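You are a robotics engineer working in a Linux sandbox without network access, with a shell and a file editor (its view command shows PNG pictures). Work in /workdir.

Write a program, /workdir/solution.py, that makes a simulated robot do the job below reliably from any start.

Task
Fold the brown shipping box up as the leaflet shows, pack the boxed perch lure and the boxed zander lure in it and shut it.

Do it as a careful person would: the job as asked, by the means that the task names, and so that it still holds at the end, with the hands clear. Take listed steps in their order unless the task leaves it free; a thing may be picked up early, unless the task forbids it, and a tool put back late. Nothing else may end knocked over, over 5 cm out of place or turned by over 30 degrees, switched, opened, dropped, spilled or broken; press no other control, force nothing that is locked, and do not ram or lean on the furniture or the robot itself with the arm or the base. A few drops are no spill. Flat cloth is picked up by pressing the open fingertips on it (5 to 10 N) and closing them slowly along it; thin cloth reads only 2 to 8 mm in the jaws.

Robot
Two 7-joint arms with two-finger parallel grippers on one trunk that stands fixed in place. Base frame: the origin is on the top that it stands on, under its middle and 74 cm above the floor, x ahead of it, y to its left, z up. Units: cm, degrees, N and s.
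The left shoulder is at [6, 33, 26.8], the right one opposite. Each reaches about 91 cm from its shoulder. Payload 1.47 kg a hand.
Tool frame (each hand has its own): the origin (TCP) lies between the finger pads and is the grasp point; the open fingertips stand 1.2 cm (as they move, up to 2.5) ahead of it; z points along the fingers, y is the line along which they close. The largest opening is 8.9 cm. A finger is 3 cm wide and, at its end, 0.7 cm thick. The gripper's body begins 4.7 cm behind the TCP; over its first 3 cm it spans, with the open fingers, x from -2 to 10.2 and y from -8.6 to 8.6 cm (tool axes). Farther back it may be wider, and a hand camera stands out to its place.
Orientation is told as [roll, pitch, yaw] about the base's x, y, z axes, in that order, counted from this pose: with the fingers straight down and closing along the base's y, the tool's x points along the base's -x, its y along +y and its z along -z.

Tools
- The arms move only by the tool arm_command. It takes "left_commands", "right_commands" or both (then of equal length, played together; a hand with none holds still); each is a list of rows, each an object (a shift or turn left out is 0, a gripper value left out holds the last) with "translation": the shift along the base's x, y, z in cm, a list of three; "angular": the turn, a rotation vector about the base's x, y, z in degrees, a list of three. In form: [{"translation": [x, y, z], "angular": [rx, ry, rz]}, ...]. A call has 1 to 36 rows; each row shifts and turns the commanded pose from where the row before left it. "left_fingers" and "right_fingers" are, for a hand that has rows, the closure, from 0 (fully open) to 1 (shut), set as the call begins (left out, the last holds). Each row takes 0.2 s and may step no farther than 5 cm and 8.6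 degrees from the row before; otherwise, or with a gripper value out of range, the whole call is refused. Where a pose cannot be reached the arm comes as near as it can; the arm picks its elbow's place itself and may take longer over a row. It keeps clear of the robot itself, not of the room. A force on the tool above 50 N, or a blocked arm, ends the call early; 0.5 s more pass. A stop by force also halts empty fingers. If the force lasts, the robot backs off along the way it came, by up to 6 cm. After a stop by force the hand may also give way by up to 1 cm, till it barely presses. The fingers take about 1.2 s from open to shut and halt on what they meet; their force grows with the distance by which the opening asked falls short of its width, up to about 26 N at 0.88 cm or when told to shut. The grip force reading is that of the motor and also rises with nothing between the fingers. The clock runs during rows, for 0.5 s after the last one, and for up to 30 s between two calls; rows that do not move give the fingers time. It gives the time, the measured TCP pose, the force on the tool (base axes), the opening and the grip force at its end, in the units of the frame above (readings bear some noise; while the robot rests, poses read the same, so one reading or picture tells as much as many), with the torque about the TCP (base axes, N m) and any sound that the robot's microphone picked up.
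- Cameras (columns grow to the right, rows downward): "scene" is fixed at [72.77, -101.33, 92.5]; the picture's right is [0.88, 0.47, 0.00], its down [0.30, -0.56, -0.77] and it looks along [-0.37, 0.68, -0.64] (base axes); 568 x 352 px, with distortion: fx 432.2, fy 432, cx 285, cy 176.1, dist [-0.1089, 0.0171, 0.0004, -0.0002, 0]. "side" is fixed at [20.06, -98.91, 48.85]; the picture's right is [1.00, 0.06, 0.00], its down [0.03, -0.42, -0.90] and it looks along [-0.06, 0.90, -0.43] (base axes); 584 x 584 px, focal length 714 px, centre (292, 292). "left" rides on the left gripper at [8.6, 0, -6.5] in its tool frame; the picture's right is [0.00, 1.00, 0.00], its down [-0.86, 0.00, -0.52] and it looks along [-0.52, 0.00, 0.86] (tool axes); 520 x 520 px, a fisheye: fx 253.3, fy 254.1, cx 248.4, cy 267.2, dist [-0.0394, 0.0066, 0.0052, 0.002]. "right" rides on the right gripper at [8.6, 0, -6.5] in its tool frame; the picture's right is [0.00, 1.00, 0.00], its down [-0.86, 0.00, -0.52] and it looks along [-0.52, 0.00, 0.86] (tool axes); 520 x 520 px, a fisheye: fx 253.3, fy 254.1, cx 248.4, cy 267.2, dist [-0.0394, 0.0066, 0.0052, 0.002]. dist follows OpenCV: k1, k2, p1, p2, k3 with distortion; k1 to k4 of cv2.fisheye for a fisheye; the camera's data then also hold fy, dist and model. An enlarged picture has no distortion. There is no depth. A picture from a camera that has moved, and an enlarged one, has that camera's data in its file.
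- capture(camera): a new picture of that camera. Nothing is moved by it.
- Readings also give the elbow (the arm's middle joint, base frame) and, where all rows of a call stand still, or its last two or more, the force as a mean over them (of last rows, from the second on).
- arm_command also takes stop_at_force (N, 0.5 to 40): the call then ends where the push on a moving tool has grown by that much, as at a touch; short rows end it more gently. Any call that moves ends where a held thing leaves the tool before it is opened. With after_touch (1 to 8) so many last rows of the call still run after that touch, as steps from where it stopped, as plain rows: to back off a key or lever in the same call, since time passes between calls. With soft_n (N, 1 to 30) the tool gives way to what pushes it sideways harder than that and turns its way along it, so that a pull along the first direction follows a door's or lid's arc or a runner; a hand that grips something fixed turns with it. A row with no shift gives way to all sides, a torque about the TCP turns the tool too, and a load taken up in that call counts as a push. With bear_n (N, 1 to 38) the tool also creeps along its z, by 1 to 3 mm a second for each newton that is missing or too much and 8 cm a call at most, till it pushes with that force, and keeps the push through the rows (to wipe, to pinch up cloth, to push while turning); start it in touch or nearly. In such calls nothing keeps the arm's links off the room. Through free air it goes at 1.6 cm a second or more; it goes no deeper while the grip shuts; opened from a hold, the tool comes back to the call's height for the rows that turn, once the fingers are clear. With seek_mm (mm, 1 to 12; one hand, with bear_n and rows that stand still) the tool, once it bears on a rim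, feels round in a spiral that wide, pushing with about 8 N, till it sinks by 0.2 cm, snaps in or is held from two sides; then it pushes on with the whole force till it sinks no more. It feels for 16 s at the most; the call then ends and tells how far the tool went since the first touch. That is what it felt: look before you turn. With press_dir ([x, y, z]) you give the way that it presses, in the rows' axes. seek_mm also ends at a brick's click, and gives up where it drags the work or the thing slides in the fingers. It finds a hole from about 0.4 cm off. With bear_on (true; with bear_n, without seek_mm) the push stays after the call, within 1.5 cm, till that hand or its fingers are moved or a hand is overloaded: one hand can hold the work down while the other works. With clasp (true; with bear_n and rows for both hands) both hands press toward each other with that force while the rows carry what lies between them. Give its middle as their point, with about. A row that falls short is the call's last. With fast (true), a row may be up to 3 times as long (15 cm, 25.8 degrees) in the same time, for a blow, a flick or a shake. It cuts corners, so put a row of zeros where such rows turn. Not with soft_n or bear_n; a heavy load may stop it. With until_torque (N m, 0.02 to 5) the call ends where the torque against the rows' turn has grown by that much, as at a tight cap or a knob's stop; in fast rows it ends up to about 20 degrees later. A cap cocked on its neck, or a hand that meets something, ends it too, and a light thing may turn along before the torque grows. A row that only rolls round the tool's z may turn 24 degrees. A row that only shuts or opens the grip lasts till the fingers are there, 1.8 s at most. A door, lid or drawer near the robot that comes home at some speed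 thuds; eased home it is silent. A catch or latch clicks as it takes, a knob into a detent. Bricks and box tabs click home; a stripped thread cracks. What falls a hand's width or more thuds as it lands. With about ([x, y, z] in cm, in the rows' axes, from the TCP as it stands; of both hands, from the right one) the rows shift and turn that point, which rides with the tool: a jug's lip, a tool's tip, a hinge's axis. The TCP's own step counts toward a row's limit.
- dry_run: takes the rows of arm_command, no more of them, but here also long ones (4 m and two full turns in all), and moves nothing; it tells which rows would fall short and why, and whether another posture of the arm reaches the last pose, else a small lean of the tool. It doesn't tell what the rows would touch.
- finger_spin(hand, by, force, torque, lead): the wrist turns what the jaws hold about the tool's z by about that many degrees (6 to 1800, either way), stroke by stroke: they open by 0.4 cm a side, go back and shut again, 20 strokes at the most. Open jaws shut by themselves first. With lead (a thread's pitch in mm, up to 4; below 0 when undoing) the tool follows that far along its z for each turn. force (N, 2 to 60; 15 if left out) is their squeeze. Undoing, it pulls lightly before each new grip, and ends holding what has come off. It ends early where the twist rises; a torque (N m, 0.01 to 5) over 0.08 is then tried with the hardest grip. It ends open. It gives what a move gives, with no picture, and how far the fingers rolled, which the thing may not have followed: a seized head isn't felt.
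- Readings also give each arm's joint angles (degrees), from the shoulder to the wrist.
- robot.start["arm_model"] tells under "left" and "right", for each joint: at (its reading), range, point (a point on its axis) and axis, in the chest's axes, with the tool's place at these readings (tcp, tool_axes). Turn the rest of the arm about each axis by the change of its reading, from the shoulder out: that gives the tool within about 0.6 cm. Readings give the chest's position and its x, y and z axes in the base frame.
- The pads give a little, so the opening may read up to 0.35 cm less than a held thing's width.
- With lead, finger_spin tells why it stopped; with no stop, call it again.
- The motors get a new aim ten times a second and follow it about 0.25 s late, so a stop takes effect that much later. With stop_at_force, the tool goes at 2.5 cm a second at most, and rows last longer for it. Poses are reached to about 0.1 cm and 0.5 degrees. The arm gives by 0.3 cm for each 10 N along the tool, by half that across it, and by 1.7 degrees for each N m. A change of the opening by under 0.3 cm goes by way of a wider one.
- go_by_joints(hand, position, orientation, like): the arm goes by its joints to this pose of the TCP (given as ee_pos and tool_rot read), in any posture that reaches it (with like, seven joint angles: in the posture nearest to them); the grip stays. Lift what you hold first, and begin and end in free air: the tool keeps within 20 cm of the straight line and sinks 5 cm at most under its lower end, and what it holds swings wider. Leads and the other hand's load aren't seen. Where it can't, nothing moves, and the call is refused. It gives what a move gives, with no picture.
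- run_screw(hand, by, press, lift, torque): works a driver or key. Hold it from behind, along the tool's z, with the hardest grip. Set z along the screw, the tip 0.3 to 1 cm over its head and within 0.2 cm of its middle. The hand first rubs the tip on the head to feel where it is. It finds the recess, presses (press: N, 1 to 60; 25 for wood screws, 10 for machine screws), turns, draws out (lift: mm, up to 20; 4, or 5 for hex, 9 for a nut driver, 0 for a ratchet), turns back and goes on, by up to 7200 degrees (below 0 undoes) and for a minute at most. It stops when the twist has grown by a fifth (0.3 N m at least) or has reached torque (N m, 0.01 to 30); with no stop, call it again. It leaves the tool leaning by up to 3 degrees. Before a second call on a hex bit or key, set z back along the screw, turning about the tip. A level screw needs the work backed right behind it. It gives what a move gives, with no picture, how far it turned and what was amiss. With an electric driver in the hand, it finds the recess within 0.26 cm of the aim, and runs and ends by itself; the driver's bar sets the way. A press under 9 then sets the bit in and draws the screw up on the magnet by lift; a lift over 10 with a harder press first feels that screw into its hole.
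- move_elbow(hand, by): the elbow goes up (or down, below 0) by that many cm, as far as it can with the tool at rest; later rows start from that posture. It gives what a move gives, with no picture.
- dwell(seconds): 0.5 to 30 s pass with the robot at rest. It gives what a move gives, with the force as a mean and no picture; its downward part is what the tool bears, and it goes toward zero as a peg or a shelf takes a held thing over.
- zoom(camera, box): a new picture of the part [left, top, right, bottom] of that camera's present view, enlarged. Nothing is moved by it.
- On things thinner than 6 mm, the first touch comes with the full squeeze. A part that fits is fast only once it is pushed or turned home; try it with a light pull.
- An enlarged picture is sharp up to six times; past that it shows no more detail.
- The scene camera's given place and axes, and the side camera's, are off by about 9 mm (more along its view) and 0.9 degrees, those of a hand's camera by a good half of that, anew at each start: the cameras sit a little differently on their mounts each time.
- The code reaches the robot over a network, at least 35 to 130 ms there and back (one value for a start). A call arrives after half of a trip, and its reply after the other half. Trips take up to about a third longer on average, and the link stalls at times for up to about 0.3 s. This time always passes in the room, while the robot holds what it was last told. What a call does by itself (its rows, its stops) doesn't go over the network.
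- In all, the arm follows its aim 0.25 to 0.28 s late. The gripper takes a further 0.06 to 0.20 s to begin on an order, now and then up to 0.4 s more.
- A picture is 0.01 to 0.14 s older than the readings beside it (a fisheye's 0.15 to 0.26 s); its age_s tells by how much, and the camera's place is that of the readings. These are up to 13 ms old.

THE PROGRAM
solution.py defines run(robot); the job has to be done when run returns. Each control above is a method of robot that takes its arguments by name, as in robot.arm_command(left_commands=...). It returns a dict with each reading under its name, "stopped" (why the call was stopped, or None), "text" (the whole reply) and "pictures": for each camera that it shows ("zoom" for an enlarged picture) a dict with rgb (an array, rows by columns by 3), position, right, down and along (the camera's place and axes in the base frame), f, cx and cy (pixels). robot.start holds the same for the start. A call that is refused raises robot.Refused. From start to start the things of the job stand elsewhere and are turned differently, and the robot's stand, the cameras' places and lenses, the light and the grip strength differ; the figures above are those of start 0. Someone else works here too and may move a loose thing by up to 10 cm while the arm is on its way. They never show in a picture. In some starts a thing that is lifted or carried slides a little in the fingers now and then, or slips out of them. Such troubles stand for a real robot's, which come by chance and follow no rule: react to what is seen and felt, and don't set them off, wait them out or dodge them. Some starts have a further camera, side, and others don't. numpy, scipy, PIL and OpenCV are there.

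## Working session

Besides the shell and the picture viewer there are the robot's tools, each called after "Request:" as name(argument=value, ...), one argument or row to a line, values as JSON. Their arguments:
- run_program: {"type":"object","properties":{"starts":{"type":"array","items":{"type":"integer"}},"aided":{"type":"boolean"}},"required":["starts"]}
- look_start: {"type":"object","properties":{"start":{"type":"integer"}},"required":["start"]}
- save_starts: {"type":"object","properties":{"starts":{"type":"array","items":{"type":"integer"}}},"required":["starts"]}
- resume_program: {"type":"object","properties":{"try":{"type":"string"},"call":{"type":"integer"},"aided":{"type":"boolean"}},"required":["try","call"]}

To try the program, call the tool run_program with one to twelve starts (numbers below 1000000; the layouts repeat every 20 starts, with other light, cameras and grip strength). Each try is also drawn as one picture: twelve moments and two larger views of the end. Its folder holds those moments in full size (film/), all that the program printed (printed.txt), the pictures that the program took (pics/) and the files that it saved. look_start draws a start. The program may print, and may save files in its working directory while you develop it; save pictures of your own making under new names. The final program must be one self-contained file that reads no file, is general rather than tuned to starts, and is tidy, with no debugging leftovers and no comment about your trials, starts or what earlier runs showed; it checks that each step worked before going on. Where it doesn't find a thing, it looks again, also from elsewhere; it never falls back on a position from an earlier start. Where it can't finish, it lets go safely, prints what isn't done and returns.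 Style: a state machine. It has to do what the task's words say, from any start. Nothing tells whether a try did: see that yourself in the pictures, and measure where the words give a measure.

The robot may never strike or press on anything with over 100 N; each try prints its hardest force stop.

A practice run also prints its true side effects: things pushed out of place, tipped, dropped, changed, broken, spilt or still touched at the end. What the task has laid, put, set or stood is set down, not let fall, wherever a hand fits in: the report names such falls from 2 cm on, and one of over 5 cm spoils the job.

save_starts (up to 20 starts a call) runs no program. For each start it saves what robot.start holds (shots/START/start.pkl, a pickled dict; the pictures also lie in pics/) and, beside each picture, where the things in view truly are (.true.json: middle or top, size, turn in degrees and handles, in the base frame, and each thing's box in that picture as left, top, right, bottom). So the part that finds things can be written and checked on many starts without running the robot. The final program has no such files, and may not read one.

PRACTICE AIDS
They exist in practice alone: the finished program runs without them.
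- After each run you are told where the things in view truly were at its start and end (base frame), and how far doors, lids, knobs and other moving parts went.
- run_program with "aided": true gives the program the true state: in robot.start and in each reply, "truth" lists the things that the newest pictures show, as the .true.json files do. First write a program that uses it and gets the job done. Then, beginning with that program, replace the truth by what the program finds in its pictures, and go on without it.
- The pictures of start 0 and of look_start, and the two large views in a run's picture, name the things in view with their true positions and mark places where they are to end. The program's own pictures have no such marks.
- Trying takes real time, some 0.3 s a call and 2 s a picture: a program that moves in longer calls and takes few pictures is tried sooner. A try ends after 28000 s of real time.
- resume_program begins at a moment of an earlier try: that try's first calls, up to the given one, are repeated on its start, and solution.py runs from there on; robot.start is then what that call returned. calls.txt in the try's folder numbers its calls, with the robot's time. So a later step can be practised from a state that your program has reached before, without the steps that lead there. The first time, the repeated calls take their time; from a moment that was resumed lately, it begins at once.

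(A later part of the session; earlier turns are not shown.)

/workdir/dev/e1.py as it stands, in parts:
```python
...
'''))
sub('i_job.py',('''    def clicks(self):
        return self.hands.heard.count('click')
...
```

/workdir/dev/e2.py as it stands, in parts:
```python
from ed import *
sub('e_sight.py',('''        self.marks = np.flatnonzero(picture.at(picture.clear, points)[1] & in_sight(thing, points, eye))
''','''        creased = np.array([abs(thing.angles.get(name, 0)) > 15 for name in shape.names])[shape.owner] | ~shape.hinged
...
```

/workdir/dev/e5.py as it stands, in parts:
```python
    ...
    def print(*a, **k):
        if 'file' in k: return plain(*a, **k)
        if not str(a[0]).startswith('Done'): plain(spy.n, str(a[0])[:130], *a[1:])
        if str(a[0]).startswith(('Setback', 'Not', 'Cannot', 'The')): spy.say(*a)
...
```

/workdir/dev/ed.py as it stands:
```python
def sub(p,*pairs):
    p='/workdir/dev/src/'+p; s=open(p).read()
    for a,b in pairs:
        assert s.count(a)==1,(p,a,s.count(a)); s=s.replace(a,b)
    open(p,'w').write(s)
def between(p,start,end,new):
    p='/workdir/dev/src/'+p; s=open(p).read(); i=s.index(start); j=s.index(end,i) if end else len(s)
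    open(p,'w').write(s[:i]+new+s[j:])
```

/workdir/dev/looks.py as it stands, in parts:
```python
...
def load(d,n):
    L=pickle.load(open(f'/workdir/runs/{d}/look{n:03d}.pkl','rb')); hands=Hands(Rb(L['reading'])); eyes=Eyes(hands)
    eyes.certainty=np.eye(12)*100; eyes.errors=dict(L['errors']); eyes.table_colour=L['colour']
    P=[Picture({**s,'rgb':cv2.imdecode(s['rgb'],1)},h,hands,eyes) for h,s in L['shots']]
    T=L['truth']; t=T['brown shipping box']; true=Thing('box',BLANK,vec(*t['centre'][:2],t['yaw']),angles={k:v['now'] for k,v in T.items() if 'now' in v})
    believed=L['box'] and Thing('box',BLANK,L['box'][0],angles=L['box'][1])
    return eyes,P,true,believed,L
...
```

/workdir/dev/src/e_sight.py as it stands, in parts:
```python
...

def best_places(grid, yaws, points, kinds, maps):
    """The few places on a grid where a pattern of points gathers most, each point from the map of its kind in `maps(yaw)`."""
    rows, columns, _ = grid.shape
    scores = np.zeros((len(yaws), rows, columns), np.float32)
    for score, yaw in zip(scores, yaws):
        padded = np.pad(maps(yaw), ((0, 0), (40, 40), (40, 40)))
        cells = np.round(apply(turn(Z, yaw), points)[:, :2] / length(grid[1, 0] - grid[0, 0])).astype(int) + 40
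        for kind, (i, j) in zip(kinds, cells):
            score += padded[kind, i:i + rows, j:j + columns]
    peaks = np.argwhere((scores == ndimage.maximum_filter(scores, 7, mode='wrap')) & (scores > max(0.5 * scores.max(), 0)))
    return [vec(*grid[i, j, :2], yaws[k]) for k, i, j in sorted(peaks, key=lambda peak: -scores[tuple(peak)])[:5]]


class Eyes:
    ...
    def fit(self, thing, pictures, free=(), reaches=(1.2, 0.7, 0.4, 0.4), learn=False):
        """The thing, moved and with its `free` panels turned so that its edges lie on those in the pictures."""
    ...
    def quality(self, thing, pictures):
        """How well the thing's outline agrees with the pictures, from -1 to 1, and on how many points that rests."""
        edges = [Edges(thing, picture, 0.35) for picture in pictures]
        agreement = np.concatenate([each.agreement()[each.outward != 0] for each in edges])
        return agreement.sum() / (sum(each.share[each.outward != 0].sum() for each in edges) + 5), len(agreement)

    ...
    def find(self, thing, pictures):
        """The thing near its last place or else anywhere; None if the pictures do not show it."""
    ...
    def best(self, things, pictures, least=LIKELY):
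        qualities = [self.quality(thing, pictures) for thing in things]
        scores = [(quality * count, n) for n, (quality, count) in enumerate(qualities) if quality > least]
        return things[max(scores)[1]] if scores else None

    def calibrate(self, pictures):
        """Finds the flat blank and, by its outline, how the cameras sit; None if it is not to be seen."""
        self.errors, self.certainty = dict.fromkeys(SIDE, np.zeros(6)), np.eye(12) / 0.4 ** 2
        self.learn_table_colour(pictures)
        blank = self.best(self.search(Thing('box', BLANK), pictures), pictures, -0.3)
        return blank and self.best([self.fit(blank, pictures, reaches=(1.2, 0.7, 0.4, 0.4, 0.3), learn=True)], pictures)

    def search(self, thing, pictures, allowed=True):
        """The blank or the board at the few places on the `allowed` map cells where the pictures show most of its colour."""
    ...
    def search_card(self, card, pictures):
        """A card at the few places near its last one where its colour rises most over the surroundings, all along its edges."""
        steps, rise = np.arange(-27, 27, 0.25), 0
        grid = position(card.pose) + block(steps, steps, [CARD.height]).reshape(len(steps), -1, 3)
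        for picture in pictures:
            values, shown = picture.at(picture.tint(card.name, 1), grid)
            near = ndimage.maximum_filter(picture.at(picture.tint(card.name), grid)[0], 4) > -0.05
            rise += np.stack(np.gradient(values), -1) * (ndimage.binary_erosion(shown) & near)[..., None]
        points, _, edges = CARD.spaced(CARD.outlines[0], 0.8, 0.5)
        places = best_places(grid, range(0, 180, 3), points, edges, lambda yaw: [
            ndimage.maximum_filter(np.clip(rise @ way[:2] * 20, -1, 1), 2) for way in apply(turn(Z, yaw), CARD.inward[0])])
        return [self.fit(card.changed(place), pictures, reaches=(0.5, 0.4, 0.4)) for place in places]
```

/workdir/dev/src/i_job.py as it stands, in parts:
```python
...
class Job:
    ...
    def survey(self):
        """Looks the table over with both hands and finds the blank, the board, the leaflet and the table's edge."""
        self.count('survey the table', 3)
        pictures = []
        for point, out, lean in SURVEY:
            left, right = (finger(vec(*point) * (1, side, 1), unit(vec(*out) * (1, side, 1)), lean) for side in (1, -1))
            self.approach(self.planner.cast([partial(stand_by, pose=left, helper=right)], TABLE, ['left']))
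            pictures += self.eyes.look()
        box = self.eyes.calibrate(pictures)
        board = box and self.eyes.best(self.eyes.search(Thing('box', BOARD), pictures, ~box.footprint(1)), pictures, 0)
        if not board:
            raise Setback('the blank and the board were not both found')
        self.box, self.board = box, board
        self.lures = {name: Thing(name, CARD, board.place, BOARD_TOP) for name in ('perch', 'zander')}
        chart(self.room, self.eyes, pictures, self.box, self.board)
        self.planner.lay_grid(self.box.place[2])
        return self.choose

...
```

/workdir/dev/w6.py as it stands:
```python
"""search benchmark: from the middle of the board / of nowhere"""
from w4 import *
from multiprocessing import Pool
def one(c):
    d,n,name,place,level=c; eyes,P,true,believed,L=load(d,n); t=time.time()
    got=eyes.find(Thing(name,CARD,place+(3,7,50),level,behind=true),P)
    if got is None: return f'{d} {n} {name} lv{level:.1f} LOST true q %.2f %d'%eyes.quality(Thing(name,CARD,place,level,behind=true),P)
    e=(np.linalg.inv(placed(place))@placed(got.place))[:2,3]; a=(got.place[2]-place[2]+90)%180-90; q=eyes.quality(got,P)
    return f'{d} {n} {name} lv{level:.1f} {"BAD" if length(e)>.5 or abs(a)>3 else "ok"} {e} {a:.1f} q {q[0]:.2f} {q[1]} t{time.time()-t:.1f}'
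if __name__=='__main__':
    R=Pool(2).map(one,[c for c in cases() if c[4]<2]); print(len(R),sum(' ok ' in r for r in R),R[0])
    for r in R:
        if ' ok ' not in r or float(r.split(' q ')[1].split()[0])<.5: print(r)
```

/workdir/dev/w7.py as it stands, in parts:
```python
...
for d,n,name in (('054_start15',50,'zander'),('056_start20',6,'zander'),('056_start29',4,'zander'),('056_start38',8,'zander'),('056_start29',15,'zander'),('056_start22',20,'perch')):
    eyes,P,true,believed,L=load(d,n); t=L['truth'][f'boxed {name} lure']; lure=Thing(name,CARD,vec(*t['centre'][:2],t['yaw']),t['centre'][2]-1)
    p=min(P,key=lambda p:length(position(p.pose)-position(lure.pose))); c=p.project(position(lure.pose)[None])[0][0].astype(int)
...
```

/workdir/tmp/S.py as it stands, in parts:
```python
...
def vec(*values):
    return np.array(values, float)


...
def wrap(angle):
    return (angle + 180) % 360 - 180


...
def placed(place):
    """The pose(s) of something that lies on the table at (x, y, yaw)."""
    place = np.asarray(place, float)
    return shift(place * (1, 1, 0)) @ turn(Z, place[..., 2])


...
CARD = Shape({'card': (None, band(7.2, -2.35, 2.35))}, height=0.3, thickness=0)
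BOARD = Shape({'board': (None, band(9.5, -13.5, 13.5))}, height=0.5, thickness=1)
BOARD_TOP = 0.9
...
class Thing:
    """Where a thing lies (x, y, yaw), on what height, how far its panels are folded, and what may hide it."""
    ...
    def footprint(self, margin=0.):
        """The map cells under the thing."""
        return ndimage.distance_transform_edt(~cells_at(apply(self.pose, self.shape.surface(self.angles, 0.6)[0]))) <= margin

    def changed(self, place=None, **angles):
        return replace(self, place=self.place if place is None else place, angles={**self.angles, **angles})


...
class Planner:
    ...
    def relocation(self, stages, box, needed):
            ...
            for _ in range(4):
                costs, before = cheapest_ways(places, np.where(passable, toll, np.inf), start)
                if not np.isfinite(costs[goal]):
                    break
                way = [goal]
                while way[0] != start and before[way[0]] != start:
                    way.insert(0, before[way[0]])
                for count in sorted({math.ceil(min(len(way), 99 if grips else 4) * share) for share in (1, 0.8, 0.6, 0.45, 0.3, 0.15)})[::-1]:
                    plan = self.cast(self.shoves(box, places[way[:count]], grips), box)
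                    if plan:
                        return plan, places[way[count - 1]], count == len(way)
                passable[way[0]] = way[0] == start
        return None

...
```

```bash
cd /workdir/dev; cat > /tmp/e.py <<'E'
from ed import *
sub('e_sight.py',("        return [self.fit(card.changed(place), pictures, reaches=(0.5, 0.4, 0.4)) for place in places]\n",
"        cards = [self.fit(card.changed(place), pictures, reaches=(0.5, 0.4, 0.4)) for place in places]\n        return [card for card in cards if self.quality(card, pictures)[0] > 0.48]\n"),
("def best_places(grid, yaws, points, kinds, maps):","def best_places(grid, yaws, points, kinds, maps, count=5):"),("[:5]]","[:count]]"),
("CARD.inward[0])])","CARD.inward[0])], 12)"),("max(0.5 * scores.max(), 0)","max(0.4 * scores.max(), 0)"))
sub('i_job.py',("        self.lures = {name: Thing(name, CARD, board.place, BOARD_TOP) for name in ('perch', 'zander')}\n",
"        for name in ('perch', 'zander'):\n            guess = Thing(name, CARD, board.place, BOARD_TOP)\n            self.lures[name] = self.eyes.find(guess, pictures) or guess\n"))
E
PYTHONPATH=. python3 /tmp/e.py; python3 w6.py; cat > w8.py <<'E'
from looks import *
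from multiprocessing import Pool
def one(d):
    if not os.path.exists(f'/workdir/runs/{d}/look002.pkl'): return d
    e1,P1,_,_,L1=load(d,1); eyes,P2,true,_,L=load(d,2)
    for p in P1: p.eyes=eyes
    P=P1+P2; box=eyes.calibrate(P)
    if not box: return d+' no box'
    board=eyes.best(eyes.search(Thing('box',BOARD),P,~box.footprint(1)),P,0); out=f'{d} box err {wrap(box.place-true.place)}'
    if not board: return out+' no board'
    for name in ('perch','zander'):
        t=L['truth'].get(f'boxed {name} lure'); got=eyes.find(Thing(name,CARD,board.place,BOARD_TOP),P)
        if not t: out+=' notruth'; continue
        place=vec(*t['centre'][:2],t['yaw']); rel=(np.linalg.inv(board.pose)@placed(place))[:2,3]
        out+=f' | {name} on board {rel} '+('LOST' if not got else f'err {got.place[:2]-place[:2]} {(got.place[2]-place[2]+90)%180-90:.1f} q %.2f'%eyes.quality(got,P)[0])
    return out
if __name__=='__main__':
    for r in Pool(2).imap(one,[d.split('/')[-1] for d in sorted(glob.glob('/workdir/runs/05[346]_*'))]): print(r)
E
time python3 w8.py
```

```text
106 97 054_start15 45 perch lv0.9 ok [ 0.1 -0.1] 0.7 q 0.90 48 t0.8
054_start15 57 perch lv0.3 LOST true q -0.14 52
054_start15 58 perch lv0.3 ok [-0.1  0.1] -0.1 q 0.48 59 t0.8
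056_start20 6 zander lv0.9 LOST true q 0.52 54
056_start20 16 zander lv0.9 LOST true q 0.58 52
056_start20 19 zander lv0.9 LOST true q 0.64 76
056_start22 22 zander lv0.9 LOST true q 0.36 86
056_start29 13 perch lv0.3 LOST true q 0.36 83
056_start29 15 zander lv0.3 LOST true q 0.40 96
056_start38 3 zander lv0.9 LOST true q 0.30 48
056_start38 9 zander lv0.9 LOST true q 0.42 48
053_start0 box err [-0.1 -0.1  0.1] | perch on board [ 0.1 -7.7] err [-0.2 -0. ] -0.3 q 0.97 | zander on board [0.1 0.9] err [-0.1 -0.2] 0.4 q 0.97
053_start10 box err [-0.1 -0.   0. ] | perch on board [-0.2 -7.9] err [-0.2  0.3] 1.0 q 0.88 | zander on board [-0.3  0.7] err [0.  0.3] 0.5 q 0.91
053_start15 box err [-0.1 -0.  -0.1] | perch on board [-0.2 -7.9] err [-0.1  0. ] 0.5 q 0.94 | zander on board [-0.2  0.7] err [-0.1 -0. ] 0.6 q 0.89
053_start5 box err [-0.1  0.1  0.1] | perch on board [0.2 7.7] err [-0.2 -0.2] -0.2 q 0.88 | zander on board [ 0.2 -0.9] err [ 0.  -0.1] -0.3 q 0.80
054_start0 box err [-0.1 -0.1  0.1] | perch on board [ 0.1 -7.7] err [-0.2 -0. ] 0.6 q 0.97 | zander on board [0.1 0.9] err [-0.2 -0.1] 0.4 q 0.97
054_start15 box err [-0.1 -0.  -0.1] | perch on board [-0.2 -7.9] err [-0.1  0. ] 0.6 q 0.94 | zander on board [-0.2  0.7] err [-0.1 -0. ] 0.6 q 0.90
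054_start17 box err [-0.  -0.1 -0.1] | perch on board [ 0.  -7.8] err [-0.2  0. ] 1.1 q 0.91 | zander on board [0.  0.8] err [ 0.  -0.1] 0.6 q 0.85
054_start9 box err [ 0.1 -0.1 -0. ] | perch on board [-0.2 -7.8] err [0.2 0.1] 0.2 q 0.97 | zander on board [-0.2  0.8] err [0.1 0. ] -0.2 q 0.94
056_start20 box err [-0.1 -0.  -0.1] | perch on board [-0.  -7.8] err [-0.   0.1] -0.5 q 0.97 | zander on board [-0.1  0.7] err [0. 0.] 0.1 q 0.97
056_start21 box err [-0.1  0.  -0.3] | perch on board [ 0.  -7.7] err [-0.   0.2] -0.3 q 0.86 | zander on board [0.  0.8] err [-0.   0.1] -0.2 q 0.91
056_start22 box err [-0.  -0.   0.3] | perch on board [-0.   7.8] err [-0.2  0.2] -0.0 q 0.97 | zander on board [-0.1 -0.8] err [-0.   0.1] -0.7 q 0.82
056_start23 box err [-0.  0.  0.] | perch on board [ 0.2 -7.6] err [0.2 0.3] -0.6 q 0.88 | zander on board [0.1 0.9] err [0.1 0. ] -0.7 q 0.93
056_start25 box err [-0.1 -0.   0.4] | perch on board [0.3 7.8] err [-0.  -0.2] -0.1 q 0.83 | zander on board [ 0.2 -0.8] err [ 0.2 -0. ] -0.0 q 0.84
056_start27 box err [-0.1 -0.1 -0.4] | perch on board [-0.   7.7] err [-0.2  0.1] 0.9 q 0.97 | zander on board [-0.1 -0.9] err [-0.1  0. ] 0.4 q 0.84
056_start29 box err [ 0.1 -0.   0.1] | perch on board [-0.1 -7.8] err [0.1 0.1] 0.2 q 0.97 | zander on board [-0.1  0.8] err [0. 0.] -0.1 q 0.94
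056_start30 box err [-0.1  0.1 -0.1] | perch on board [-0.3 -7.9] err [-0.3  0.3] 0.9 q 0.90 | zander on board [-0.3  0.7] err [0.  0.3] 0.4 q 0.91
056_start33 box err [-0.2 -0.  -0.3] | perch on board [ 0.1 -7.9] err [-0.1 -0.2] -0.0 q 0.85 | zander on board [0.  0.7] err [ 0.1 -0.1] -0.1 q 0.87
056_start34 box err [-0.1  0.  -0.1] | perch on board [-0.2  7.9] LOST | zander on board [-0.2 -0.7] err [0.3 0.2] 0.1 q 0.76
056_start36 box err [-0.1  0.1 -0.7] | perch on board [-0.3  7.6] err [-0.5 -0.2] -0.8 q 0.76 | zander on board [-0.2 -1. ] err [-0.2  0. ] 0.3 q 0.86
056_start38 box err [-0.1  0.1  0.2] | perch on board [-0.2 -8. ] err [-0.   0.3] 0.1 q 0.77 | zander on board [-0.2  0.6] err [0.  0.2] -1.5 q 0.75
real	0m31.909s
user	1m0.942s
sys	0m0.889s
```

```bash
cd /workdir/dev; cat src/g_recipes.py
```

```text
# ---------------------------------------------------------------- how each step is done
# A recipe tells a crew its poses in the axes of the thing worked on. It is rehearsed first and then played.

WORKER, HELPER = 'worker', 'helper'
WALL = 6.1
GRIP_DEPTH = 1.4
DRAG_SHARE = 0.7

# Grips on a lure's case: (cm off its middle, slant along it). Only the first lets the fingers pass between the back ears.
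GRIPS = [(0, 0), (0, -18), (-4.5, 0), (-4.5, -18), (0, 15), (4.5, 0), (-4.5, -30)]


def backed(pose, distance=12):
    return pose @ shift(-distance * Z)


def beside(hinge, out, tilt=0):
    """Poses of an upright finger with a corner of its tip `r` out from a hinge and `z` above the table."""
    return lambda r, z, lean=0, corner=-1: finger(hinge + r * out + z * Z, out, lean, corner, tilt)


def on_panel(angle, reach):
    """Where the underside of a folded panel is, `reach` from its hinge: (out, up)."""
    c, s = cos_sin(angle)
    return reach * c + 0.15 * s, 0.15 + reach * s - 0.15 * c


def holding(x, y, camera, lean=np.zeros(3)):
    """A finger that holds the card down at (x, y); `lean` is a level vector as long as the hand's angle from upright."""
    point = vec(x, y, 0.3)
    return turn(np.cross(Z, unit(lean)), length(lean), point) @ finger(point, camera)


def lift_by_edge(crew, at, out, width, start, preload, tighten):
    """Presses a fingertip against a panel's edge and takes it up along its arc till it is steep enough to be pushed."""
    r, rise = width * vec(*cos_sin(max(start, 0)))
    crew.lower(WORKER, at(r + 0.8, 0.6))
    crew.work(at(r + 0.8, -0.9), step=0.1, stop_at_force=2)
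    table = -0.9 + crew.shortfall()[2]
    r -= 0.2
    for _ in range(5):
        crew.work(at(r, table - 0.03), step=0.2, rest=2)
        missing = preload - crew.push(out)
        if missing < 1.5:
            break
        r -= np.clip(missing / 25, 0.1, 0.5)
    radius, first = math.hypot(r, rise), math.atan2(rise, r)
    angles = np.degrees(first + np.r_[0.21:2.6:0.21, 2.85:radius:0.33] / radius)
    arc = [on_panel(angle, radius - tighten * angle / 56) for angle in angles[angles < 56]]
    crew.work(*[at(r, table - rise + z) for r, z in arc])


def crease(crew, panel, hinge, out, width, top, force, holder, tilt):
    """Raises a panel and bends it on to `top` degrees; the card springs back by some two fifths of that."""
    at, start, reach = beside(hinge, out, tilt), crew.angle(panel), 0.7 * width
    crew.begin(at(width + 1.5, 10), backed(holder))
    crew.hold(holder, force)
    if start < 35:
        lift_by_edge(crew, at, out, width, start, preload=12, tighten=0.3)
    else:
        crew.lower(WORKER, at(width + 0.5, reach))
    arc = [at(*on_panel(angle, reach), 8 * (angle - 90) / (top - 90)) for angle in np.linspace(90, top, 8)]
    crew.work(at(0.45 * width, reach + 0.1), at(0.25 * width, reach), *arc, step=0.6)
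    crew.wait(4)
    crew.work(*arc[-2::-1], at(1, reach), at(2.5, 5), at(2.5, 9), at(-1, 13), step=1.5)
    crew.let_up(holder)


def fold_ear(crew, u, v, holder, spin):
    """Sweeps an ear inward, then sets its side upright again."""
    def side(r, z):
        return beside(9.4 * u * X, u * X)(r, z) @ turn(Z, spin)

    def at(x, y, z=0.7):
        return finger(vec(u * x, v * (y + 0.63), z), u * X, tilt=-22 * u * v) @ turn(Z, spin)

    def behind(angle):
        along, inward = on_panel(angle, 4.3)
        return at(9.55 - inward - PAD, 6.3 + along)

    crew.begin(at(16.5, 9.5, 9), backed(holder))
    crew.hold(holder, 22)
    crew.lower(WORKER, at(16.5, 9.5))
    crew.work(at(12, 10.2), at(10, 10.4), at(8.2, 9.9), at(6.8, 8.6), *map(behind, np.linspace(90, 154, 7)), step=1)
    crew.wait(4)
    crew.work(*map(behind, np.linspace(140, 80, 5)), at(4.5, 8.5, 9), side(2.5, 10), side(2.5, 4), step=1.4)
    crew.work(side(-0.3, 4), step=1, rest=6)
    crew.work(side(2, 4), side(3, 12), step=1.5)
    crew.let_up(holder)


def roll_front(crew, u, holder):
    """Raises the front wall and rolls the inner wall over the ears, till its tabs wedge on the floor."""
    at = beside(vec(u, -6.65, 0), -Y)

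    def rolling(angle):
        reach, lean = (np.interp(angle, (0, 45, 90, 120, 150), values) for values in ((4, 3.2, 4.2, 5, 5.75), (0, 0, 30, 27, 13)))
        c, s = cos_sin(angle)
        gap = 0.15 + PAD * abs(cos_sin(lean + angle - 90)[1])
        return at(-0.7 - reach * s + gap * c, 6.25 + reach * c + gap * s, lean, corner=0)

    crew.begin(at(14.3, 10), backed(holder))
    crew.hold(holder, 34)
    lift_by_edge(crew, at, -Y, 12.8, crew.angle('front wall'), preload=8.5, tighten=0.15)
    crew.work(at(6.3, 9.8), at(4.5, 9.5), at(3, 10), at(0.1, 10), step=0.6, rest=2)
    crew.work(*map(rolling, np.linspace(0, 150, 21)), step=0.5, angle=4, rest=2)
    crew.work(at(-3.1, 0.65, 8, 1), step=0.3, angle=3)
    # The tabs rub on the floor, and the box yields to the push as far as the holding hand does.
    crew.work(at(-2.5, 0.7, 6, 1), at(-1.8, 1.1, 2, 1), at(-0.5, 1.4, 0, 1), at(0.2, 1.5, 0, 1), step=0.12, rest=2)
    for more in (0.3, 0.6, 0.9):
        r = -crew.yielded()[1]
        crew.work(at(r + more, 1.6, 0, 1), step=0.1, rest=2)
        crew.work(at(r - 2.1, 1.55, 0, 1), step=0.15, rest=3)
        if not crew.resisted(Y, 1.3):
            break
    crew.work(at(r - 3, 2.5, 6, 1), at(r - 3, 7.5, 6, 1), at(0, 9.5, corner=0), step=1)
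    crew.let_up(holder)


def fold_front(crew, u, way, holder):
    """Rolls the front wall in, squeezes its inner wall upright between the jaws and presses the tabs into their slots."""
    def at(x, z):
        return finger(vec(x, -6.3, z), way * X)

    if crew.angle('inner wall') < 80:
        roll_front(crew, u, holder)
    else:
        crew.begin(at(u, 9.5))
    for x in (u, 0, -u):
        crew.work(at(x, 9.5), opening=6.5)
        crew.lower(WORKER, at(x, 1))
        crew.pinch(at(x, 1), 0.6, 1.3)
        crew.work(at(x, 1), opening=3, rest=2)
        crew.work(at(x, 8))
        crew.work(at(x, 7), opening=0, rest=3)
        crew.work(at(x, 5.8), step=0.15, rest=3)
        crew.work(at(x, 9.5))
        if crew.clicked():
            break
    crew.work(at(x, 13))


def raise_back(crew, u, holder):
    """Takes the lid by a wing and swings it up with the back wall; the wing pivots a little between the pads."""
    start = max(crew.angle('back wall'), 0)

    def at(angle, back=0):
        pinch = apply(turn(X, angle, vec(0, 6.65, 0.15)), vec((8.97 * u, 18.9, 3.3)))[0]
        return backed(finger(pinch, -Y, 0.75 * angle - 20), back - 1.8)

    crew.begin(at(start, 11), backed(holder), opening=2.6)
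    crew.hold(holder, 22)
    crew.lower(WORKER, at(start))
    crew.pinch(at(start), 0.1, 0.8)
    crew.work(*map(at, np.linspace(start, 88, 22)))
    crew.wait(4)
    crew.work(*map(at, np.linspace(88, 52, 8)))
    crew.work(at(52), opening=2.6, rest=3)
    crew.work(at(52, 12))
    crew.let_up(holder)


def shut_lid(crew, tilt):
    """One hand backs the front wall while the other brings the lid over; the first then tucks the flap in and presses."""
    def front(y, z, lean):
        return finger(vec(0, y, z), -Y, lean, corner=-1, tilt=-0.4 * tilt, opening=3)

    def under(wall, lid, lean, reach=3.8):
        y, z = WALL * vec(*cos_sin(wall)) + on_panel(wall + lid, reach)
        return finger(vec(0, 6.65 + y, z), Y, lean, corner=-1, tilt=tilt)

    def over(lid):
        return under(90, lid, max(28 - 0.4 * lid, 0))

    def on_flap(lid, flap, reach, gap=0):
        y, z = 12.25 * vec(*cos_sin(90 + lid)) + on_panel(90 + lid + flap, reach)
        return front(6.65 + y - gap, WALL + z, 5)

    low, flap = min(crew.angle('back wall'), 45) - 11, crew.angle('flap')
    crew.begin(shift(vec(0, 3, 10)) @ under(low, 0, 42, 14), front(-8.5, 12, 25), opening=0, helper_opening=3)
    crew.lower(HELPER, front(-8, 4.8, 25))
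    crew.move({HELPER: [front(-6.85, 4.8, 25)]}, step=0.5)
    crew.work(under(low, 0, 42, 14), under(low + 2, 0, 42, 10.5), step=1.5)
    crew.work(under(45, 0, 42, 10.5), under(55, 0, 42, 9.5), under(65, 0, 42, 7), under(75, 1, 38, 4.5),
              under(83, 2, 33), under(90, 3, 28), step=0.8, rest=2)
    crew.work(*map(over, np.linspace(6, 60, 17)), step=0.3, rest=8)
    crew.move({HELPER: [front(-10, 5.5, 22), front(-10, 11, 12), on_flap(60, flap - 15, 4.2, 1), on_flap(60, flap, 4.2)]},
              step=1.5, angle=5, rest=2)
    tuck = [(60, 88, 4.1), (60, 98, 3.9), (60, 110, 3.7), (63, 110, 3.5), (66, 109, 3.3), (70, 106, 3), (73, 103, 2.7)]
    crew.move({WORKER: [over(lid) for lid, _, _ in tuck] + [over(77)], HELPER: [on_flap(*each) for each in tuck]}, step=0.2, rest=2)
    crew.move({HELPER: [front(-6.6, 7.6, 8), front(-6.6, 12.5, 8), front(-4.4, 12.5, 8)]}, step=1)
    crew.move({HELPER: [front(-4.4, 9, 8)]}, step=0.4, rest=2)
    crew.work(shift(vec(0, 2, 6)) @ over(77), shift(vec(0, 4, 10)) @ over(77), step=1)
    crew.move({HELPER: [front(-4.4, 6.3, 8)]}, step=0.2)
    crew.wait(4)
    crew.move({HELPER: [front(-4.4, 7.3, 8)]}, step=0.2)
    crew.move({HELPER: [front(-6, 16, 8)]}, step=1.5)


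def case_grip(way, grip):
    """The pose of a hand that grips across a case, with the camera one `way` along it."""
    offset, slant = grip
    return finger(vec(way * offset, 0, CASE[2] - GRIP_DEPTH + abs(slant) / 55), way * X, slant, opening=CASE[1])


def pick_case(crew, way, grip):
    pose = case_grip(way, grip)
    crew.begin(shift(9 * Z) @ pose, opening=6.8)
    crew.lower(WORKER, pose)
    crew.pinch(pose, CASE[1] - 0.6, CASE[1] + 0.6)
    crew.work(shift(6 * Z) @ pose, step=1)


def put_case(crew, way, edge=CASE[1] / 2, lean=0, grip=GRIPS[0], slid=0):
    """Sets a case down on its back edge, the hand leaning clear of the front wall or of the case before it."""
    def at(y, z, lean=lean):
        return shift(vec(-slid, y, z)) @ turn(X, -lean) @ shift(-CASE[1] / 2 * Y) @ case_grip(way, grip)

    ahead = 0.4 * (edge > 3)
    crew.begin(at(edge - ahead, 9, 0))
    crew.work(at(edge - ahead, 7.5), angle=4)
    crew.lower(WORKER, at(edge - ahead, 4))
    crew.work(at(edge - ahead, 1.4), at(edge, 0.9), at(edge, -0.5), step=0.15, stop_at_force=2)
    down = shift(crew.shortfall()) @ at(edge, -0.5)
    crew.work(down, opening=CASE[1] + 0.8, rest=4)
    crew.work(backed(down, 3), step=0.5)
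    crew.work(backed(down, 8), at(edge, 14, 0))


def either_way(recipe, **details):
    return [partial(recipe, way=way, **details) for way in (1, -1)]


def slide_box(crew, grip, way):
    """Takes the box by a raised wall and slides it over the table through the poses of `way`."""
    crew.begin(backed(grip, 9), opening=3.6)
    crew.lower(WORKER, grip)
    crew.pinch(grip, 0.1, 1.3)
    crew.work(*way @ grip, step=1.6, angle=6, rest=2)
    crew.work(way[-1] @ grip, opening=3.6, rest=3)
    crew.work(way[-1] @ backed(grip, 11))


def drag_blank(crew, press, offset):
    """Draws the flat blank along under a fingertip, which gains on it as it goes."""
    end = shift(offset / DRAG_SHARE) @ press
    crew.begin(backed(press))
    crew.lower(WORKER, backed(press, 0.9))
    crew.land(WORKER, press, 8)
    crew.stands_on(end)
    crew.work(end, step=0.6, bear_n=8)
    crew.work(backed(end, 16))


def stand_by(crew, pose, helper=None):
    crew.begin(*[pose, helper][:1 + (helper is not None)], opening=WIDEST, helper_opening=WIDEST)


@dataclass
class Step:
    """A step, the recipes that can do it and the angles that it should leave.

    It is done when the angles are within `limits` and its `sound` was heard; `states` are the angles that a try may leave.
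    """
    name: str
    recipes: list
    leaves: dict = field(default_factory=dict)
    limits: dict = field(default_factory=dict)
    states: list = ()
    sound: str = ''
    lure: str = None
    hands: tuple = tuple(SIDE)


def swept(panel, low=0, step=5):
    return [{panel: angle} for angle in range(low, 111, step)]


def sideways_creases(u, y, **details):
    """Ways to crease a panel at the box's side, with the hands leaning apart or alike to suit where the arms come from."""
    ways = [(holding(-5 * u, y, -u * X, -10 * u * X), 0)]
    for v in (1, -1):
        ways += [(holding(-2.5 * u, y, -v * Y, 14 * v * Y), 15 * u * v), (holding(-4.2 * u, y, -v * Y, -14 * v * Y), 15 * u * v),
                 (holding(-4.2 * u, y, -v * Y, 14 * v * Y), 0)]
    return [partial(crease, out=u * X, holder=holder, tilt=tilt, **details) for holder, tilt in ways]


def side_step(side, u):
    panel = f'{side} side'
    recipes = sideways_creases(u, 0, panel=panel, hinge=9.4 * u * X, width=WALL, top=158, force=22)
    return Step(f'raise the {panel}', recipes, {panel: 88, **{f'{side} {end} ear': -24 for end in ALONG}}, {panel: (78, 110)}, swept(panel))


def ear_step(side, end):
    panel, u, v = f'{side} {end} ear', ACROSS[side], ALONG[end]
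    ways = [(holding(-5 * u, 0, -u * X, -10 * u * X), 0), (holding(-5.3 * u, -1.3 * v, -u * X, vec(-2 * u, 12 * v, 0)), 0),
            (holding(-3 * u, -10.5 * v, v * Y), 180), (holding(3 * u, -10.5 * v, -v * Y, -14 * v * Y), 180)]
    recipes = [partial(fold_ear, u=u, v=v, holder=holder, spin=spin) for holder, spin in ways]
    return Step(f'fold the {panel} in', recipes, {panel: 87}, {panel: (75, 110)}, swept(panel, -30))


def front_step():
    recipes = [partial(fold_front, u=u, way=way, holder=holder) for u in (1, -1) for way in (1, -1)
               for holder in (holding(-1.5 * u, 3.2, Y, vec(-8 * u, 12, 0)), holding(-u, 4, -u * X, 20 * Y))]
    leaves = {'front wall': 90, 'wall top': 82, 'inner wall': 98}
    states = [{'front wall': wall, 'wall top': curl, 'inner wall': curl} for wall in range(0, 78, 7) for curl in range(0, 61, 12)]
    return Step('fold the front wall', recipes, leaves, {'front wall': (80, 100), 'inner wall': (80, 120)}, [leaves, *states], 'click')


def wing_step(side, u):
    panel = f'{side} wing'
    recipes = sideways_creases(u, 20, panel=panel, hinge=vec(8.97 * u, 20.85, 0), width=5.28, top=162, force=26)
    return Step(f'crease the {panel}', recipes, {panel: 92}, {panel: (80, 115)}, swept(panel))


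def flap_step():
    recipes = [partial(crease, panel='flap', hinge=vec(-2 * u, 25.05, 0), out=Y, width=5.25, top=138, force=30, holder=holder, tilt=0)
               for u in (1, -1) for holder in (holding(0.5 * u, 16.5, u * X, -18 * Y), holding(0, 16.5, -Y, -22 * Y))]
    return Step('crease the flap', recipes, {'flap': 77}, {'flap': (60, 115)}, swept('flap'))


def back_step():
    recipes = [partial(raise_back, u=u, holder=holder) for u in (1, -1)
               for holder in (holding(-3 * u, -2, -Y, vec(-6 * u, -6, 0)), holding(-3 * u, -2, Y, -8 * Y), holding(-3.5 * u, -2, Y, vec(-2 * u, 10, 0)))]
    return Step('raise the back wall', recipes, {'back wall': 39}, {'back wall': (28, 110)}, swept('back wall', step=3))


def pack_step(lure, edge, lean):
    return Step(f'pack the {lure} lure', either_way(put_case, edge=edge, lean=lean), lure=lure)


def shut_step():
    leaves = {'back wall': 89, 'lid': 91, 'flap': 88}
    states = [{'back wall': wall, 'lid': lid, 'flap': 80} for wall in range(34, 95, 5) for lid in range(0, 85, 6)]
    return Step('shut the lid', [partial(shut_lid, tilt=tilt) for tilt in (0, 20, -20)], leaves,
                {'lid': (84, 100), 'back wall': (80, 98)}, [leaves, *states])


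def stages():
    """The job's stages in their order; the steps within a stage may come in any order."""
    return [[side_step(side, u) for side, u in ACROSS.items()],
            [ear_step(side, end) for side in ACROSS for end in ALONG],
            [front_step()],
            [*(wing_step(side, u) for side, u in ACROSS.items()), flap_step()],
            [back_step()],
            [pack_step('perch', 0.2, 20)],
            [pack_step('zander', 5.5, 15)],
            [shut_step()]]
```

```bash
cd /workdir/dev; cat src/h_planner.py; sed -n '/^class Hands/,$p' src/b_arm.py
```

```text
# ---------------------------------------------------------------- planning

# The room that a plan leaves, in cm: the least that is reckoned with, what a flipped wrist counts as, and what is liked.
ENOUGH, FLIPPED, ROOMY = 0.7, 1.2, 1.25


class Rehearsal:
    """A crew that only notes the poses that a recipe goes through and the spots that need the table under them."""

    def __init__(self, thing):
        self.thing, self.moments, self.spots = thing, [], []

    def angle(self, panel):
        return self.thing.angles.get(panel, 0)

    def begin(self, *poses, opening=0, helper_opening=0):
        self.moments, self.openings = [np.array(poses)], (opening, helper_opening if len(poses) > 1 else WIDEST)

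    def move(self, ways, **_):
        self.moments += side_by_side([ways.get(role, [pose]) for role, pose in zip((WORKER, HELPER), self.moments[-1])])

    def work(self, *poses, opening=None, **options):
        return self.move({WORKER: poses}, opening=None if opening is None else {WORKER: opening}, **options)

    def lower(self, role, pose):
        if self.move({role: [pose]}, step=1, stop_at_force=6):
            raise Setback('a hand met something on its way down')

    def hold(self, pose, force):
        self.lower(HELPER, backed(pose, 0.9))
        self.land(HELPER, pose, force)
        self.stands_on(pose)

    def land(self, role, pose, force):
        self.move({role: [pose]})

    def pinch(self, pose, thinnest, thickest):
        self.work(pose, opening=0, rest=4)

    def let_up(self, pose):
        self.move({HELPER: [backed(pose)]})

    def stands_on(self, pose):
        self.spots.append(position(backed(pose, -tip_ahead(0))))

    def wait(self, seconds):
        pass

    def push(self, direction):
        return np.inf

    def resisted(self, direction, force):
        return False

    def clicked(self):
        return True

    def shortfall(self):
        return np.zeros(3)

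    yielded = shortfall


def rehearse(recipe, thing):
    rehearsal = Rehearsal(thing)
    recipe(rehearsal)
    rehearsal.moments = thinned(filled_in(rehearsal.moments * (1 + (len(rehearsal.moments) == 1)), 2, 6), 2, 6)
    return rehearsal


@dataclass
class Plan:
    """A recipe with its hands (worker first) and, for each, the posture, pose and opening to begin with."""
    recipe: object
    hands: tuple
    joints: tuple
    poses: tuple
    openings: tuple
    ways: np.ndarray
    score: float


class Planner:
    """Finds hands and postures for a recipe, and places where the box leaves room for the next steps."""
    STYLES = vec((0, 1), (18, 1), (36, 1), (12, -1), (36, -1))

    def __init__(self, hands, room):
        self.hands, self.room = hands, room
        self.posts = np.minimum(stand_distance(MAP), stand_distance(MAP + 10 * Z))
        self.failed, self.shunned = [], {hand: np.zeros((0, 7)) for hand in SIDE}
        self.places, self.known = None, {}

    def lay_grid(self, yaw):
        """The places that the box may be brought to; what is found out about them is kept."""
        self.places, self.known = block(range(3, 46, 3), range(-27, 28, 3), yaw + np.arange(0, 360, 10)), {}

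    def shun(self, hand, joints):
        """Notes a posture from which the robot would not follow a plan."""
        self.shunned[hand] = np.vstack([self.shunned[hand], joints])

    def arm_room(self, hand, joints, picking=False):
        balls = arm_balls(hand, joints)
        rooms = [joint_room(joints), own_room(balls), self.room.clearance(balls, picking)]
        if picking:
            rooms.append(stand_distance(apply(tool_pose(hand, joints), OPEN_KNUCKLES)).min(-1) - 1.5)
        return np.min(rooms, 0), balls

    def support(self, poses, spots):
        return (-on_map(self.room.off_table, apply(poses, vec(*spots))) - 2).min(-1) if spots else np.full(poses.shape[:-2], 9.)

    def parking(self, hand):
        """Postures out of the way, with the camera on the middle of the table."""
        poses = np.array([finger(vec(x, y * SIDE[hand], z), unit(vec(ahead, SIDE[hand], 0)))
                          for x, y, z, ahead in ((36, 29, 26, 0.5), (36, 33, 33, -1), (44, 32, 33, 0.5), (30, 33, 52, 0.5), (35, 22, 36, 2))])
        joints = np.concatenate([joints_for(hand, poses, swivel, 1) for swivel in (15, 40)])
        return joints[self.arm_room(hand, joints)[0] > 0]

    def plans(self, recipe, thing, workers=tuple(SIDE), needed=0., loaded=None):
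        """All plans for a recipe with the thing where it lies; `loaded` gives a worker's postures before or after, with a lure."""
        rehearsal = rehearse(recipe, thing)
        ways = (thing.pose @ rehearsal.moments).swapaxes(0, 1)
        for worker in workers if self.support(thing.pose, rehearsal.spots) >= needed else ():
            hands = (worker, OTHER[worker])
            second = self.tracks(hands[1], ways[1] if len(ways) > 1 else None, False, needed)
            first = self.tracks(worker, ways[0], thing.shape is CARD, needed, loaded and loaded[worker]) if second else []
            for (joints, balls, merit), (others, other_balls, other_merit) in itertools.product(first, second):
                room = mutual_room(balls, other_balls, len(ways) > 1).min()
                if room > needed:
                    poses = (ways[0, 0], ways[1, 0] if len(ways) > 1 else tool_pose(hands[1], others))
                    yield Plan(recipe, hands, (joints, others), poses, rehearsal.openings, ways, min(room, 3) + merit + other_merit)

    def cast(self, recipes, *terms, **named_terms):
        """The best plan for any of the recipes, or None; the first recipe with a good one is taken."""
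        plans = []
        for recipe in recipes:
            plans += self.plans(recipe, *terms, **named_terms)
            if any(plan.score > 5 for plan in plans):
                break
        return max(plans, key=lambda plan: plan.score, default=None)

    def plan(self, step, box, needed=0.):
        return self.cast(step.recipes, box, step.hands, needed) if self.suits(step, box, box.place) else None

    def straight_pick(self, step, lure, box):
        """A plan to pick a lure up such that the hand can go on to set it into the box."""
        loaded = {hand: [plan.joints[0] for recipe in step.recipes for plan in self.plans(recipe, box, [hand], 0.4)] for hand in SIDE}
        return self.cast(either_way(pick_case, grip=GRIPS[0]), lure, [hand for hand in SIDE if loaded[hand]], 0.8, loaded)

    def free_spots(self, lure, box):
        """The lure at places on the bare table, first those that have room round them and are near the box."""
        places = block(range(14, 50, 4), range(-48, 49, 4), range(0, 180, 45))
        outline = apply(placed(places), block((-8, -4, 0, 4, 8), (-7, 0, 7), [0]))
        others = [signed_distance(box.footprint()), self.room.low, self.room.tall - 4, self.room.walls, self.posts - 2, -self.room.off_table + 3]
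        room = on_map(np.min(others, 0), outline).min(1)
        cost = length((places - box.place)[:, :2]) + length((places - lure.place)[:, :2]) / 2 - 4 * np.minimum(room, 4)
        return [replace(lure, place=places[n], level=0) for n in np.argsort(cost) if room[n] > 0.5]

    def tracks(self, hand, way, picking, needed, loaded=None):
        """The first postures from which a hand gets through a way (or stands by), each with its balls along it and a merit."""
        joints = self.parking(hand) if way is None else postures(hand, way[0])
        joints = joints[(self.arm_room(hand, joints)[0] > needed) & (length(joints[:, None] - self.shunned[hand]) > 12).all(1)]
        if loaded and len(joints):
            joints = joints[stays_level(hand, joints, loaded)]
        if not len(joints):
            return []
        joints = joints[:, None] if way is None else follow(hand, joints, way)
        room, balls = self.arm_room(hand, joints, picking)
        room, first = np.minimum(room, wrist_room(joints)).min(1), joints[:, 0]
        room = np.minimum(room, np.where(first[:, 5] > 0, 3, FLIPPED))
        merit = room - (first[:, 5] < 0) - length(first - self.hands.joints(hand)) / 200
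        return list(zip(first[room > needed], balls[room > needed], merit[room > needed]))

    def sweep(self, hand, way, poses):
        """Roughly, for each style of posture and each pose of the box: the room that an arm has on a way, and its balls."""
        style, pose = np.indices((len(self.STYLES), len(poses))).reshape(2, -1)
        room, live = np.where(self.STYLES[style, 1] > 0, 3, FLIPPED), np.arange(len(pose))
        balls, before = np.zeros((len(pose), len(way), len(BALLS), 3), np.float32), np.full((len(pose), 7), np.nan)
        for n, tool in enumerate(way):
            if n and np.allclose(tool, way[n - 1]):
                balls[live, n] = balls[live, n - 1]
                continue
            joints = joints_for(hand, poses[pose[live]] @ tool, *self.STYLES[style[live]].T)
            steady = ~(np.abs(joints - before[live]) > 90).any(1)
            before[live], room[live] = joints, np.min([room[live], joint_room(joints) * steady, wrist_room(joints)], 0)
            live = live[room[live] > ENOUGH]
            own, balls[live, n] = self.arm_room(hand, before[live])
            room[live] = np.minimum(room[live], own)
            live = live[room[live] > ENOUGH]
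        return room.reshape(len(self.STYLES), -1), balls.reshape(len(self.STYLES), len(poses), *balls.shape[1:])

    def estimate(self, name, recipes, box, numbers, workers=tuple(SIDE)):
        """Roughly, the room (up to 3 cm) that the best of the recipes leaves with the box at these places of the grid."""
        known = self.known.setdefault((name, *workers), np.full(len(self.places), np.nan))
        new = numbers[np.isnan(known[numbers])]
        best, poses = np.full(len(new), ENOUGH), placed(self.places[new])
        for recipe, worker in itertools.product(recipes if len(new) else [], workers):
            rehearsal = rehearse(recipe, box)
            ways = thinned(rehearsal.moments, 7, 25).swapaxes(0, 1)
            room, live, balls = self.support(poses, rehearsal.spots)[None], np.arange(len(new)), None
            for hand, way in list(zip((worker, OTHER[worker]), ways))[::-1]:
                hopeful = (room.max(0) > best[live]) & (best[live] < 2)
                room, live, others = room[:, hopeful], live[hopeful], None if balls is None else balls[:, hopeful]
                if not len(live):
                    break
                own, balls = self.sweep(hand, way, poses[live])
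                room = np.minimum(room[:, None], own)
                if others is not None:
                    a, b, n = np.nonzero(room > best[live])
                    room[a, b, n] = np.minimum(room[a, b, n], mutual_room(others[a, n], balls[b, n], True).min(-1))
                room = room.max(0)
            best[live] = np.maximum(best[live], room.max(0))
        known[new] = best * (best > ENOUGH)
        return known[numbers]

    def box_room(self, box, places):
        """How clear the box is of everything at each place, and how far its flat parts reach under the robot's feet."""
        local, poses = box.shape.surface(box.angles, 3.5)[0], placed(places)
        points, now = apply(poses, local), apply(box.pose, local)
        posts = on_map(self.posts, points)
        room = np.minimum(on_map(np.minimum(self.room.tall, self.room.low), points) - 1.5, np.where(local[:, 2] > 1, posts - 2, 9))
        room = np.minimum(room, on_map(self.room.walls, points) - min(on_map(self.room.walls, now).min(), 2)).min(1)
        return np.minimum(room, self.support(poses, [(0, 7, 0), (-3, -2, 0), (3, -2, 0)]) - 1), np.maximum(0.5 - posts.min(1), 0)

    def suits(self, step, box, places):
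        """Whether at each place the panels that the step raises are free of the robot's feet, and it has not failed there twice."""
        before, after = (BLANK.surface(angles, 3.5)[0] for angles in (box.angles, {**box.angles, **step.leaves}))
        raised = np.concatenate([before, after])[np.tile(length(after - before) > 1, 2)]
        free = on_map(self.posts, apply(placed(places), raised)).min(-1, initial=9) > 1
        near = [(length((places - place)[..., :2]) < 4) & (np.abs(wrap((places - place)[..., 2])) < 15)
                for name, place in self.failed if name == step.name]
        return free & (np.sum(near, 0) < 2)

    def gains(self, stages, box, numbers, needed):
        """For these places of the grid, how many of the next steps seem to fit there, with a little extra for spare room."""
        gain, live = np.zeros(len(numbers)), np.arange(len(numbers))
        for stage in stages:
            rooms = np.zeros((len(stage), len(live)))
            for room, step in zip(rooms, stage):
                suited = self.suits(step, box, self.places[numbers[live]])
                room[suited] = self.estimate(step.name, step.recipes, box, numbers[live[suited]], step.hands)
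            gain[live] += ((rooms > needed) * (0.55 + 0.15 * rooms)).sum(0)
            live = live[(rooms > needed).all(0)]
            box = box.changed(**{panel: angle for step in stage for panel, angle in step.leaves.items()})
            if not len(live):
                break
        return gain

    def relocation(self, stages, box, needed):
        """A plan that takes the box toward a place with room for the next steps, where it leaves it and whether that is the goal."""
        grips = {panel: [finger(vec(x, y, 3.1), way * along) for way in (1, -1)] for panel, x, y, along in
                 (('inner wall', 0, -6.3, X), ('right side', 9.4, 0, Y), ('left side', -9.4, 0, Y)) if 75 < box.angles.get(panel, 0) < 105}
        if not grips and np.abs(wrap(self.places[:, 2] - box.place[2])).min() > 2:
            self.lay_grid(box.place[2])
        places = self.places
        start = np.argmin(length(wrap(places - box.place)))
        room, under = self.box_room(box, places)
        passable = room > min(room[start], 0) - 0.3
        if grips:
            passable[passable] = np.max([self.estimate(panel, [partial(stand_by, pose=grip) for grip in poses], box, np.flatnonzero(passable))
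                                         for panel, poses in grips.items()], 0) > 0
        else:
            passable &= places[:, 2] == places[start, 2]
        toll = 1 + np.maximum(3 - room, 0) ** 2 / 2 + under
        passable[start] = True
        costs, _ = cheapest_ways(places, np.where(passable, toll, np.inf), start)
        goals = np.flatnonzero(np.isfinite(costs) & (room > 0) & (length(wrap(places - box.place)) > 1))
        gains = self.gains(stages, box, goals, needed + 0.3)
        for goal in goals[np.argsort(0.006 * costs[goals] + 0.3 * under[goals] - gains - 100 * (gains > 0))][:min(40, (gains > 0).sum())]:
            if not any(self.plan(step, box.changed(places[goal]), max(needed, 0.5)) for step in stages[0]):
                continue
            for _ in range(4):
                costs, before = cheapest_ways(places, np.where(passable, toll, np.inf), start)
                if not np.isfinite(costs[goal]):
                    break
                way = [goal]
                while way[0] != start and before[way[0]] != start:
                    way.insert(0, before[way[0]])
                for count in sorted({math.ceil(min(len(way), 99 if grips else 4) * share) for share in (1, 0.8, 0.6, 0.45, 0.3, 0.15)})[::-1]:
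                    plan = self.cast(self.shoves(box, places[way[:count]], grips), box)
                    if plan:
                        return plan, places[way[count - 1]], count == len(way)
                passable[way[0]] = way[0] == start
        return None

    @staticmethod
    def shoves(box, places, grips):
        """The recipes that take the box through these places."""
        way = np.linalg.inv(box.pose) @ placed(places)
        if grips:
            return [partial(slide_box, grip=grip, way=way) for poses in grips.values() for grip in poses]
        offset = position(way[-1])
        return [partial(drag_blank, press=finger(vec(x, y, 0.3) - offset * (1 / DRAG_SHARE - 1) / 2, out), offset=offset)
                for x, y in ((0, 0), (0, 10), (0, -10), (9, 0), (-9, 0), (0, 19)) for out in (X, Y, -X, -Y)]


def cheapest_ways(places, toll, start):
    """Dijkstra's search over a grid of places that wraps round in yaw; a toll per place weighs the way through it."""
    shape = [len(np.unique(axis)) for axis in places.T]
    numbers = np.pad(np.arange(len(places)).reshape(shape), ((1, 1), (1, 1), (0, 0)), mode='edge')
    here = np.arange(len(places))
    pairs = np.unique(np.concatenate([np.column_stack([here, np.roll(numbers, step, (0, 1, 2))[1:-1, 1:-1].ravel()])
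                                      for step in itertools.product((-1, 0, 1), repeat=3)]), axis=0)
    a, b = pairs[np.isfinite(toll[pairs]).all(1) & (pairs[:, 0] != pairs[:, 1])].T
    weights = length(wrap(places[a] - places[b]) * (1, 1, 0.2)) * (toll[a] + toll[b]) / 2
    return dijkstra(sparse.csr_matrix((weights, (a, b)), (len(places),) * 2), indices=start, return_predecessors=True)
class Hands:
    """Sends moves as poses and keeps the latest readings."""

    def __init__(self, robot):
        self.robot = robot
        self.reading = robot.start
        self.heard = ''
        self.aim = {hand: self.pose(hand) for hand in SIDE}

    def pose(self, hand):
        pose = shift(vec(*self.reading[hand + '_ee_pos']))
        pose[:3, :3] = Rotation.from_euler('xyz', self.reading[hand + '_tool_rot'], degrees=True).as_matrix()
        return pose @ FINGERS_DOWN

    def joints(self, hand):
        return vec(*self.reading[hand + '_joint angles'])

    def force(self, hand):
        return vec(*self.reading[hand + '_force'])

    def opening(self, hand):
        return float(np.clip(self.reading[hand + '_opening'], 0, WIDEST))

    def call(self, tool, **arguments):
        try:
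            reply = getattr(self.robot, tool)(**arguments)
        except self.robot.Refused as refusal:
            if 'hand' in arguments:
                raise OutOfReach([arguments['hand']]) from None
            raise Setback(f'{tool} was refused: {refusal}') from None
        if 'left_ee_pos' in reply:
            self.reading = reply
        self.heard += str(reply.get('heard') or '')
        return reply

    @staticmethod
    def rows(way):
        return [{'translation': offset.tolist(), 'angular': spin.tolist()} for offset, spin in zip(*motion(way[:-1], way[1:]))]

    def check_reach(self, ways):
        """Asks the robot whether the hands can go these ways."""
        some = {hand: way[np.linspace(0, len(way) - 1, min(len(way), 36)).astype(int)] for hand, way in ways.items()}
        reply = self.call('dry_run', **{hand + '_commands': self.rows(np.array([self.aim[hand], *way])) for hand, way in some.items()})
        short = [hand for hand in ways if f'{hand} hand would fall short' in reply['text']]
        if short:
            raise OutOfReach(short)

    def move(self, ways, step=3., angle=8., opening=None, rest=0, **options):
        """Plays the hands' lists of poses together. Returns whether a touch that was asked for ended it."""
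        moments = filled_in(side_by_side([[self.aim[hand], *way] for hand, way in ways.items()]), step, angle)
        rows = {hand: self.rows(way) + [{'translation': [0, 0, 0]}] * rest for hand, way in zip(ways, moments.swapaxes(0, 1))}
        fingers = {hand + '_fingers': 1 - width / WIDEST for hand, width in (opening or {}).items()}
        for first in range(0, max(map(len, rows.values())), 36):
            commands = {hand + '_commands': listed[first:first + 36] for hand, listed in rows.items()}
            reply = self.call('arm_command', **commands, **(fingers if first == 0 else {}), **options)
            short = 'out of reach' in reply['text']
            if short or reply['stopped']:
                self.aim.update({hand: self.pose(hand) for hand in ways})
                if short:
                    raise OutOfReach(ways)
                if 'stop_at_force' not in options or 'blocked' in reply['stopped']:
                    raise Setback(reply['stopped'])
                return True
        self.aim.update({hand: self.pose(hand) if 'bear_n' in options else way[-1] for hand, way in ways.items()})
        return False

    def open(self, widths):
        """Sets the fingers of the hands that are not that wide open already."""
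        widths = {hand: width for hand, width in widths.items() if abs(width - self.opening(hand)) > 0.3}
        if widths:
            self.move({hand: [self.aim[hand]] for hand in widths}, opening=widths, rest=4)

    def jump(self, hand, joints, pose=None):
        """Goes straight by the joints."""
        pose = tool_pose(hand, joints) if pose is None else pose
        angles = Rotation.from_matrix((pose @ FINGERS_DOWN)[:3, :3]).as_euler('xyz', degrees=True)
        reply = self.call('go_by_joints', hand=hand, position=position(pose).tolist(),
                          orientation=angles.tolist(), like=joints.tolist())
        self.aim[hand] = self.pose(hand) if reply['stopped'] else pose
        if reply['stopped']:
            raise Setback(reply['stopped'])

    def wait(self, seconds):
        self.call('dwell', seconds=seconds)
        self.aim.update({hand: self.pose(hand) for hand in SIDE if length(self.force(hand)) < 2.5})
```

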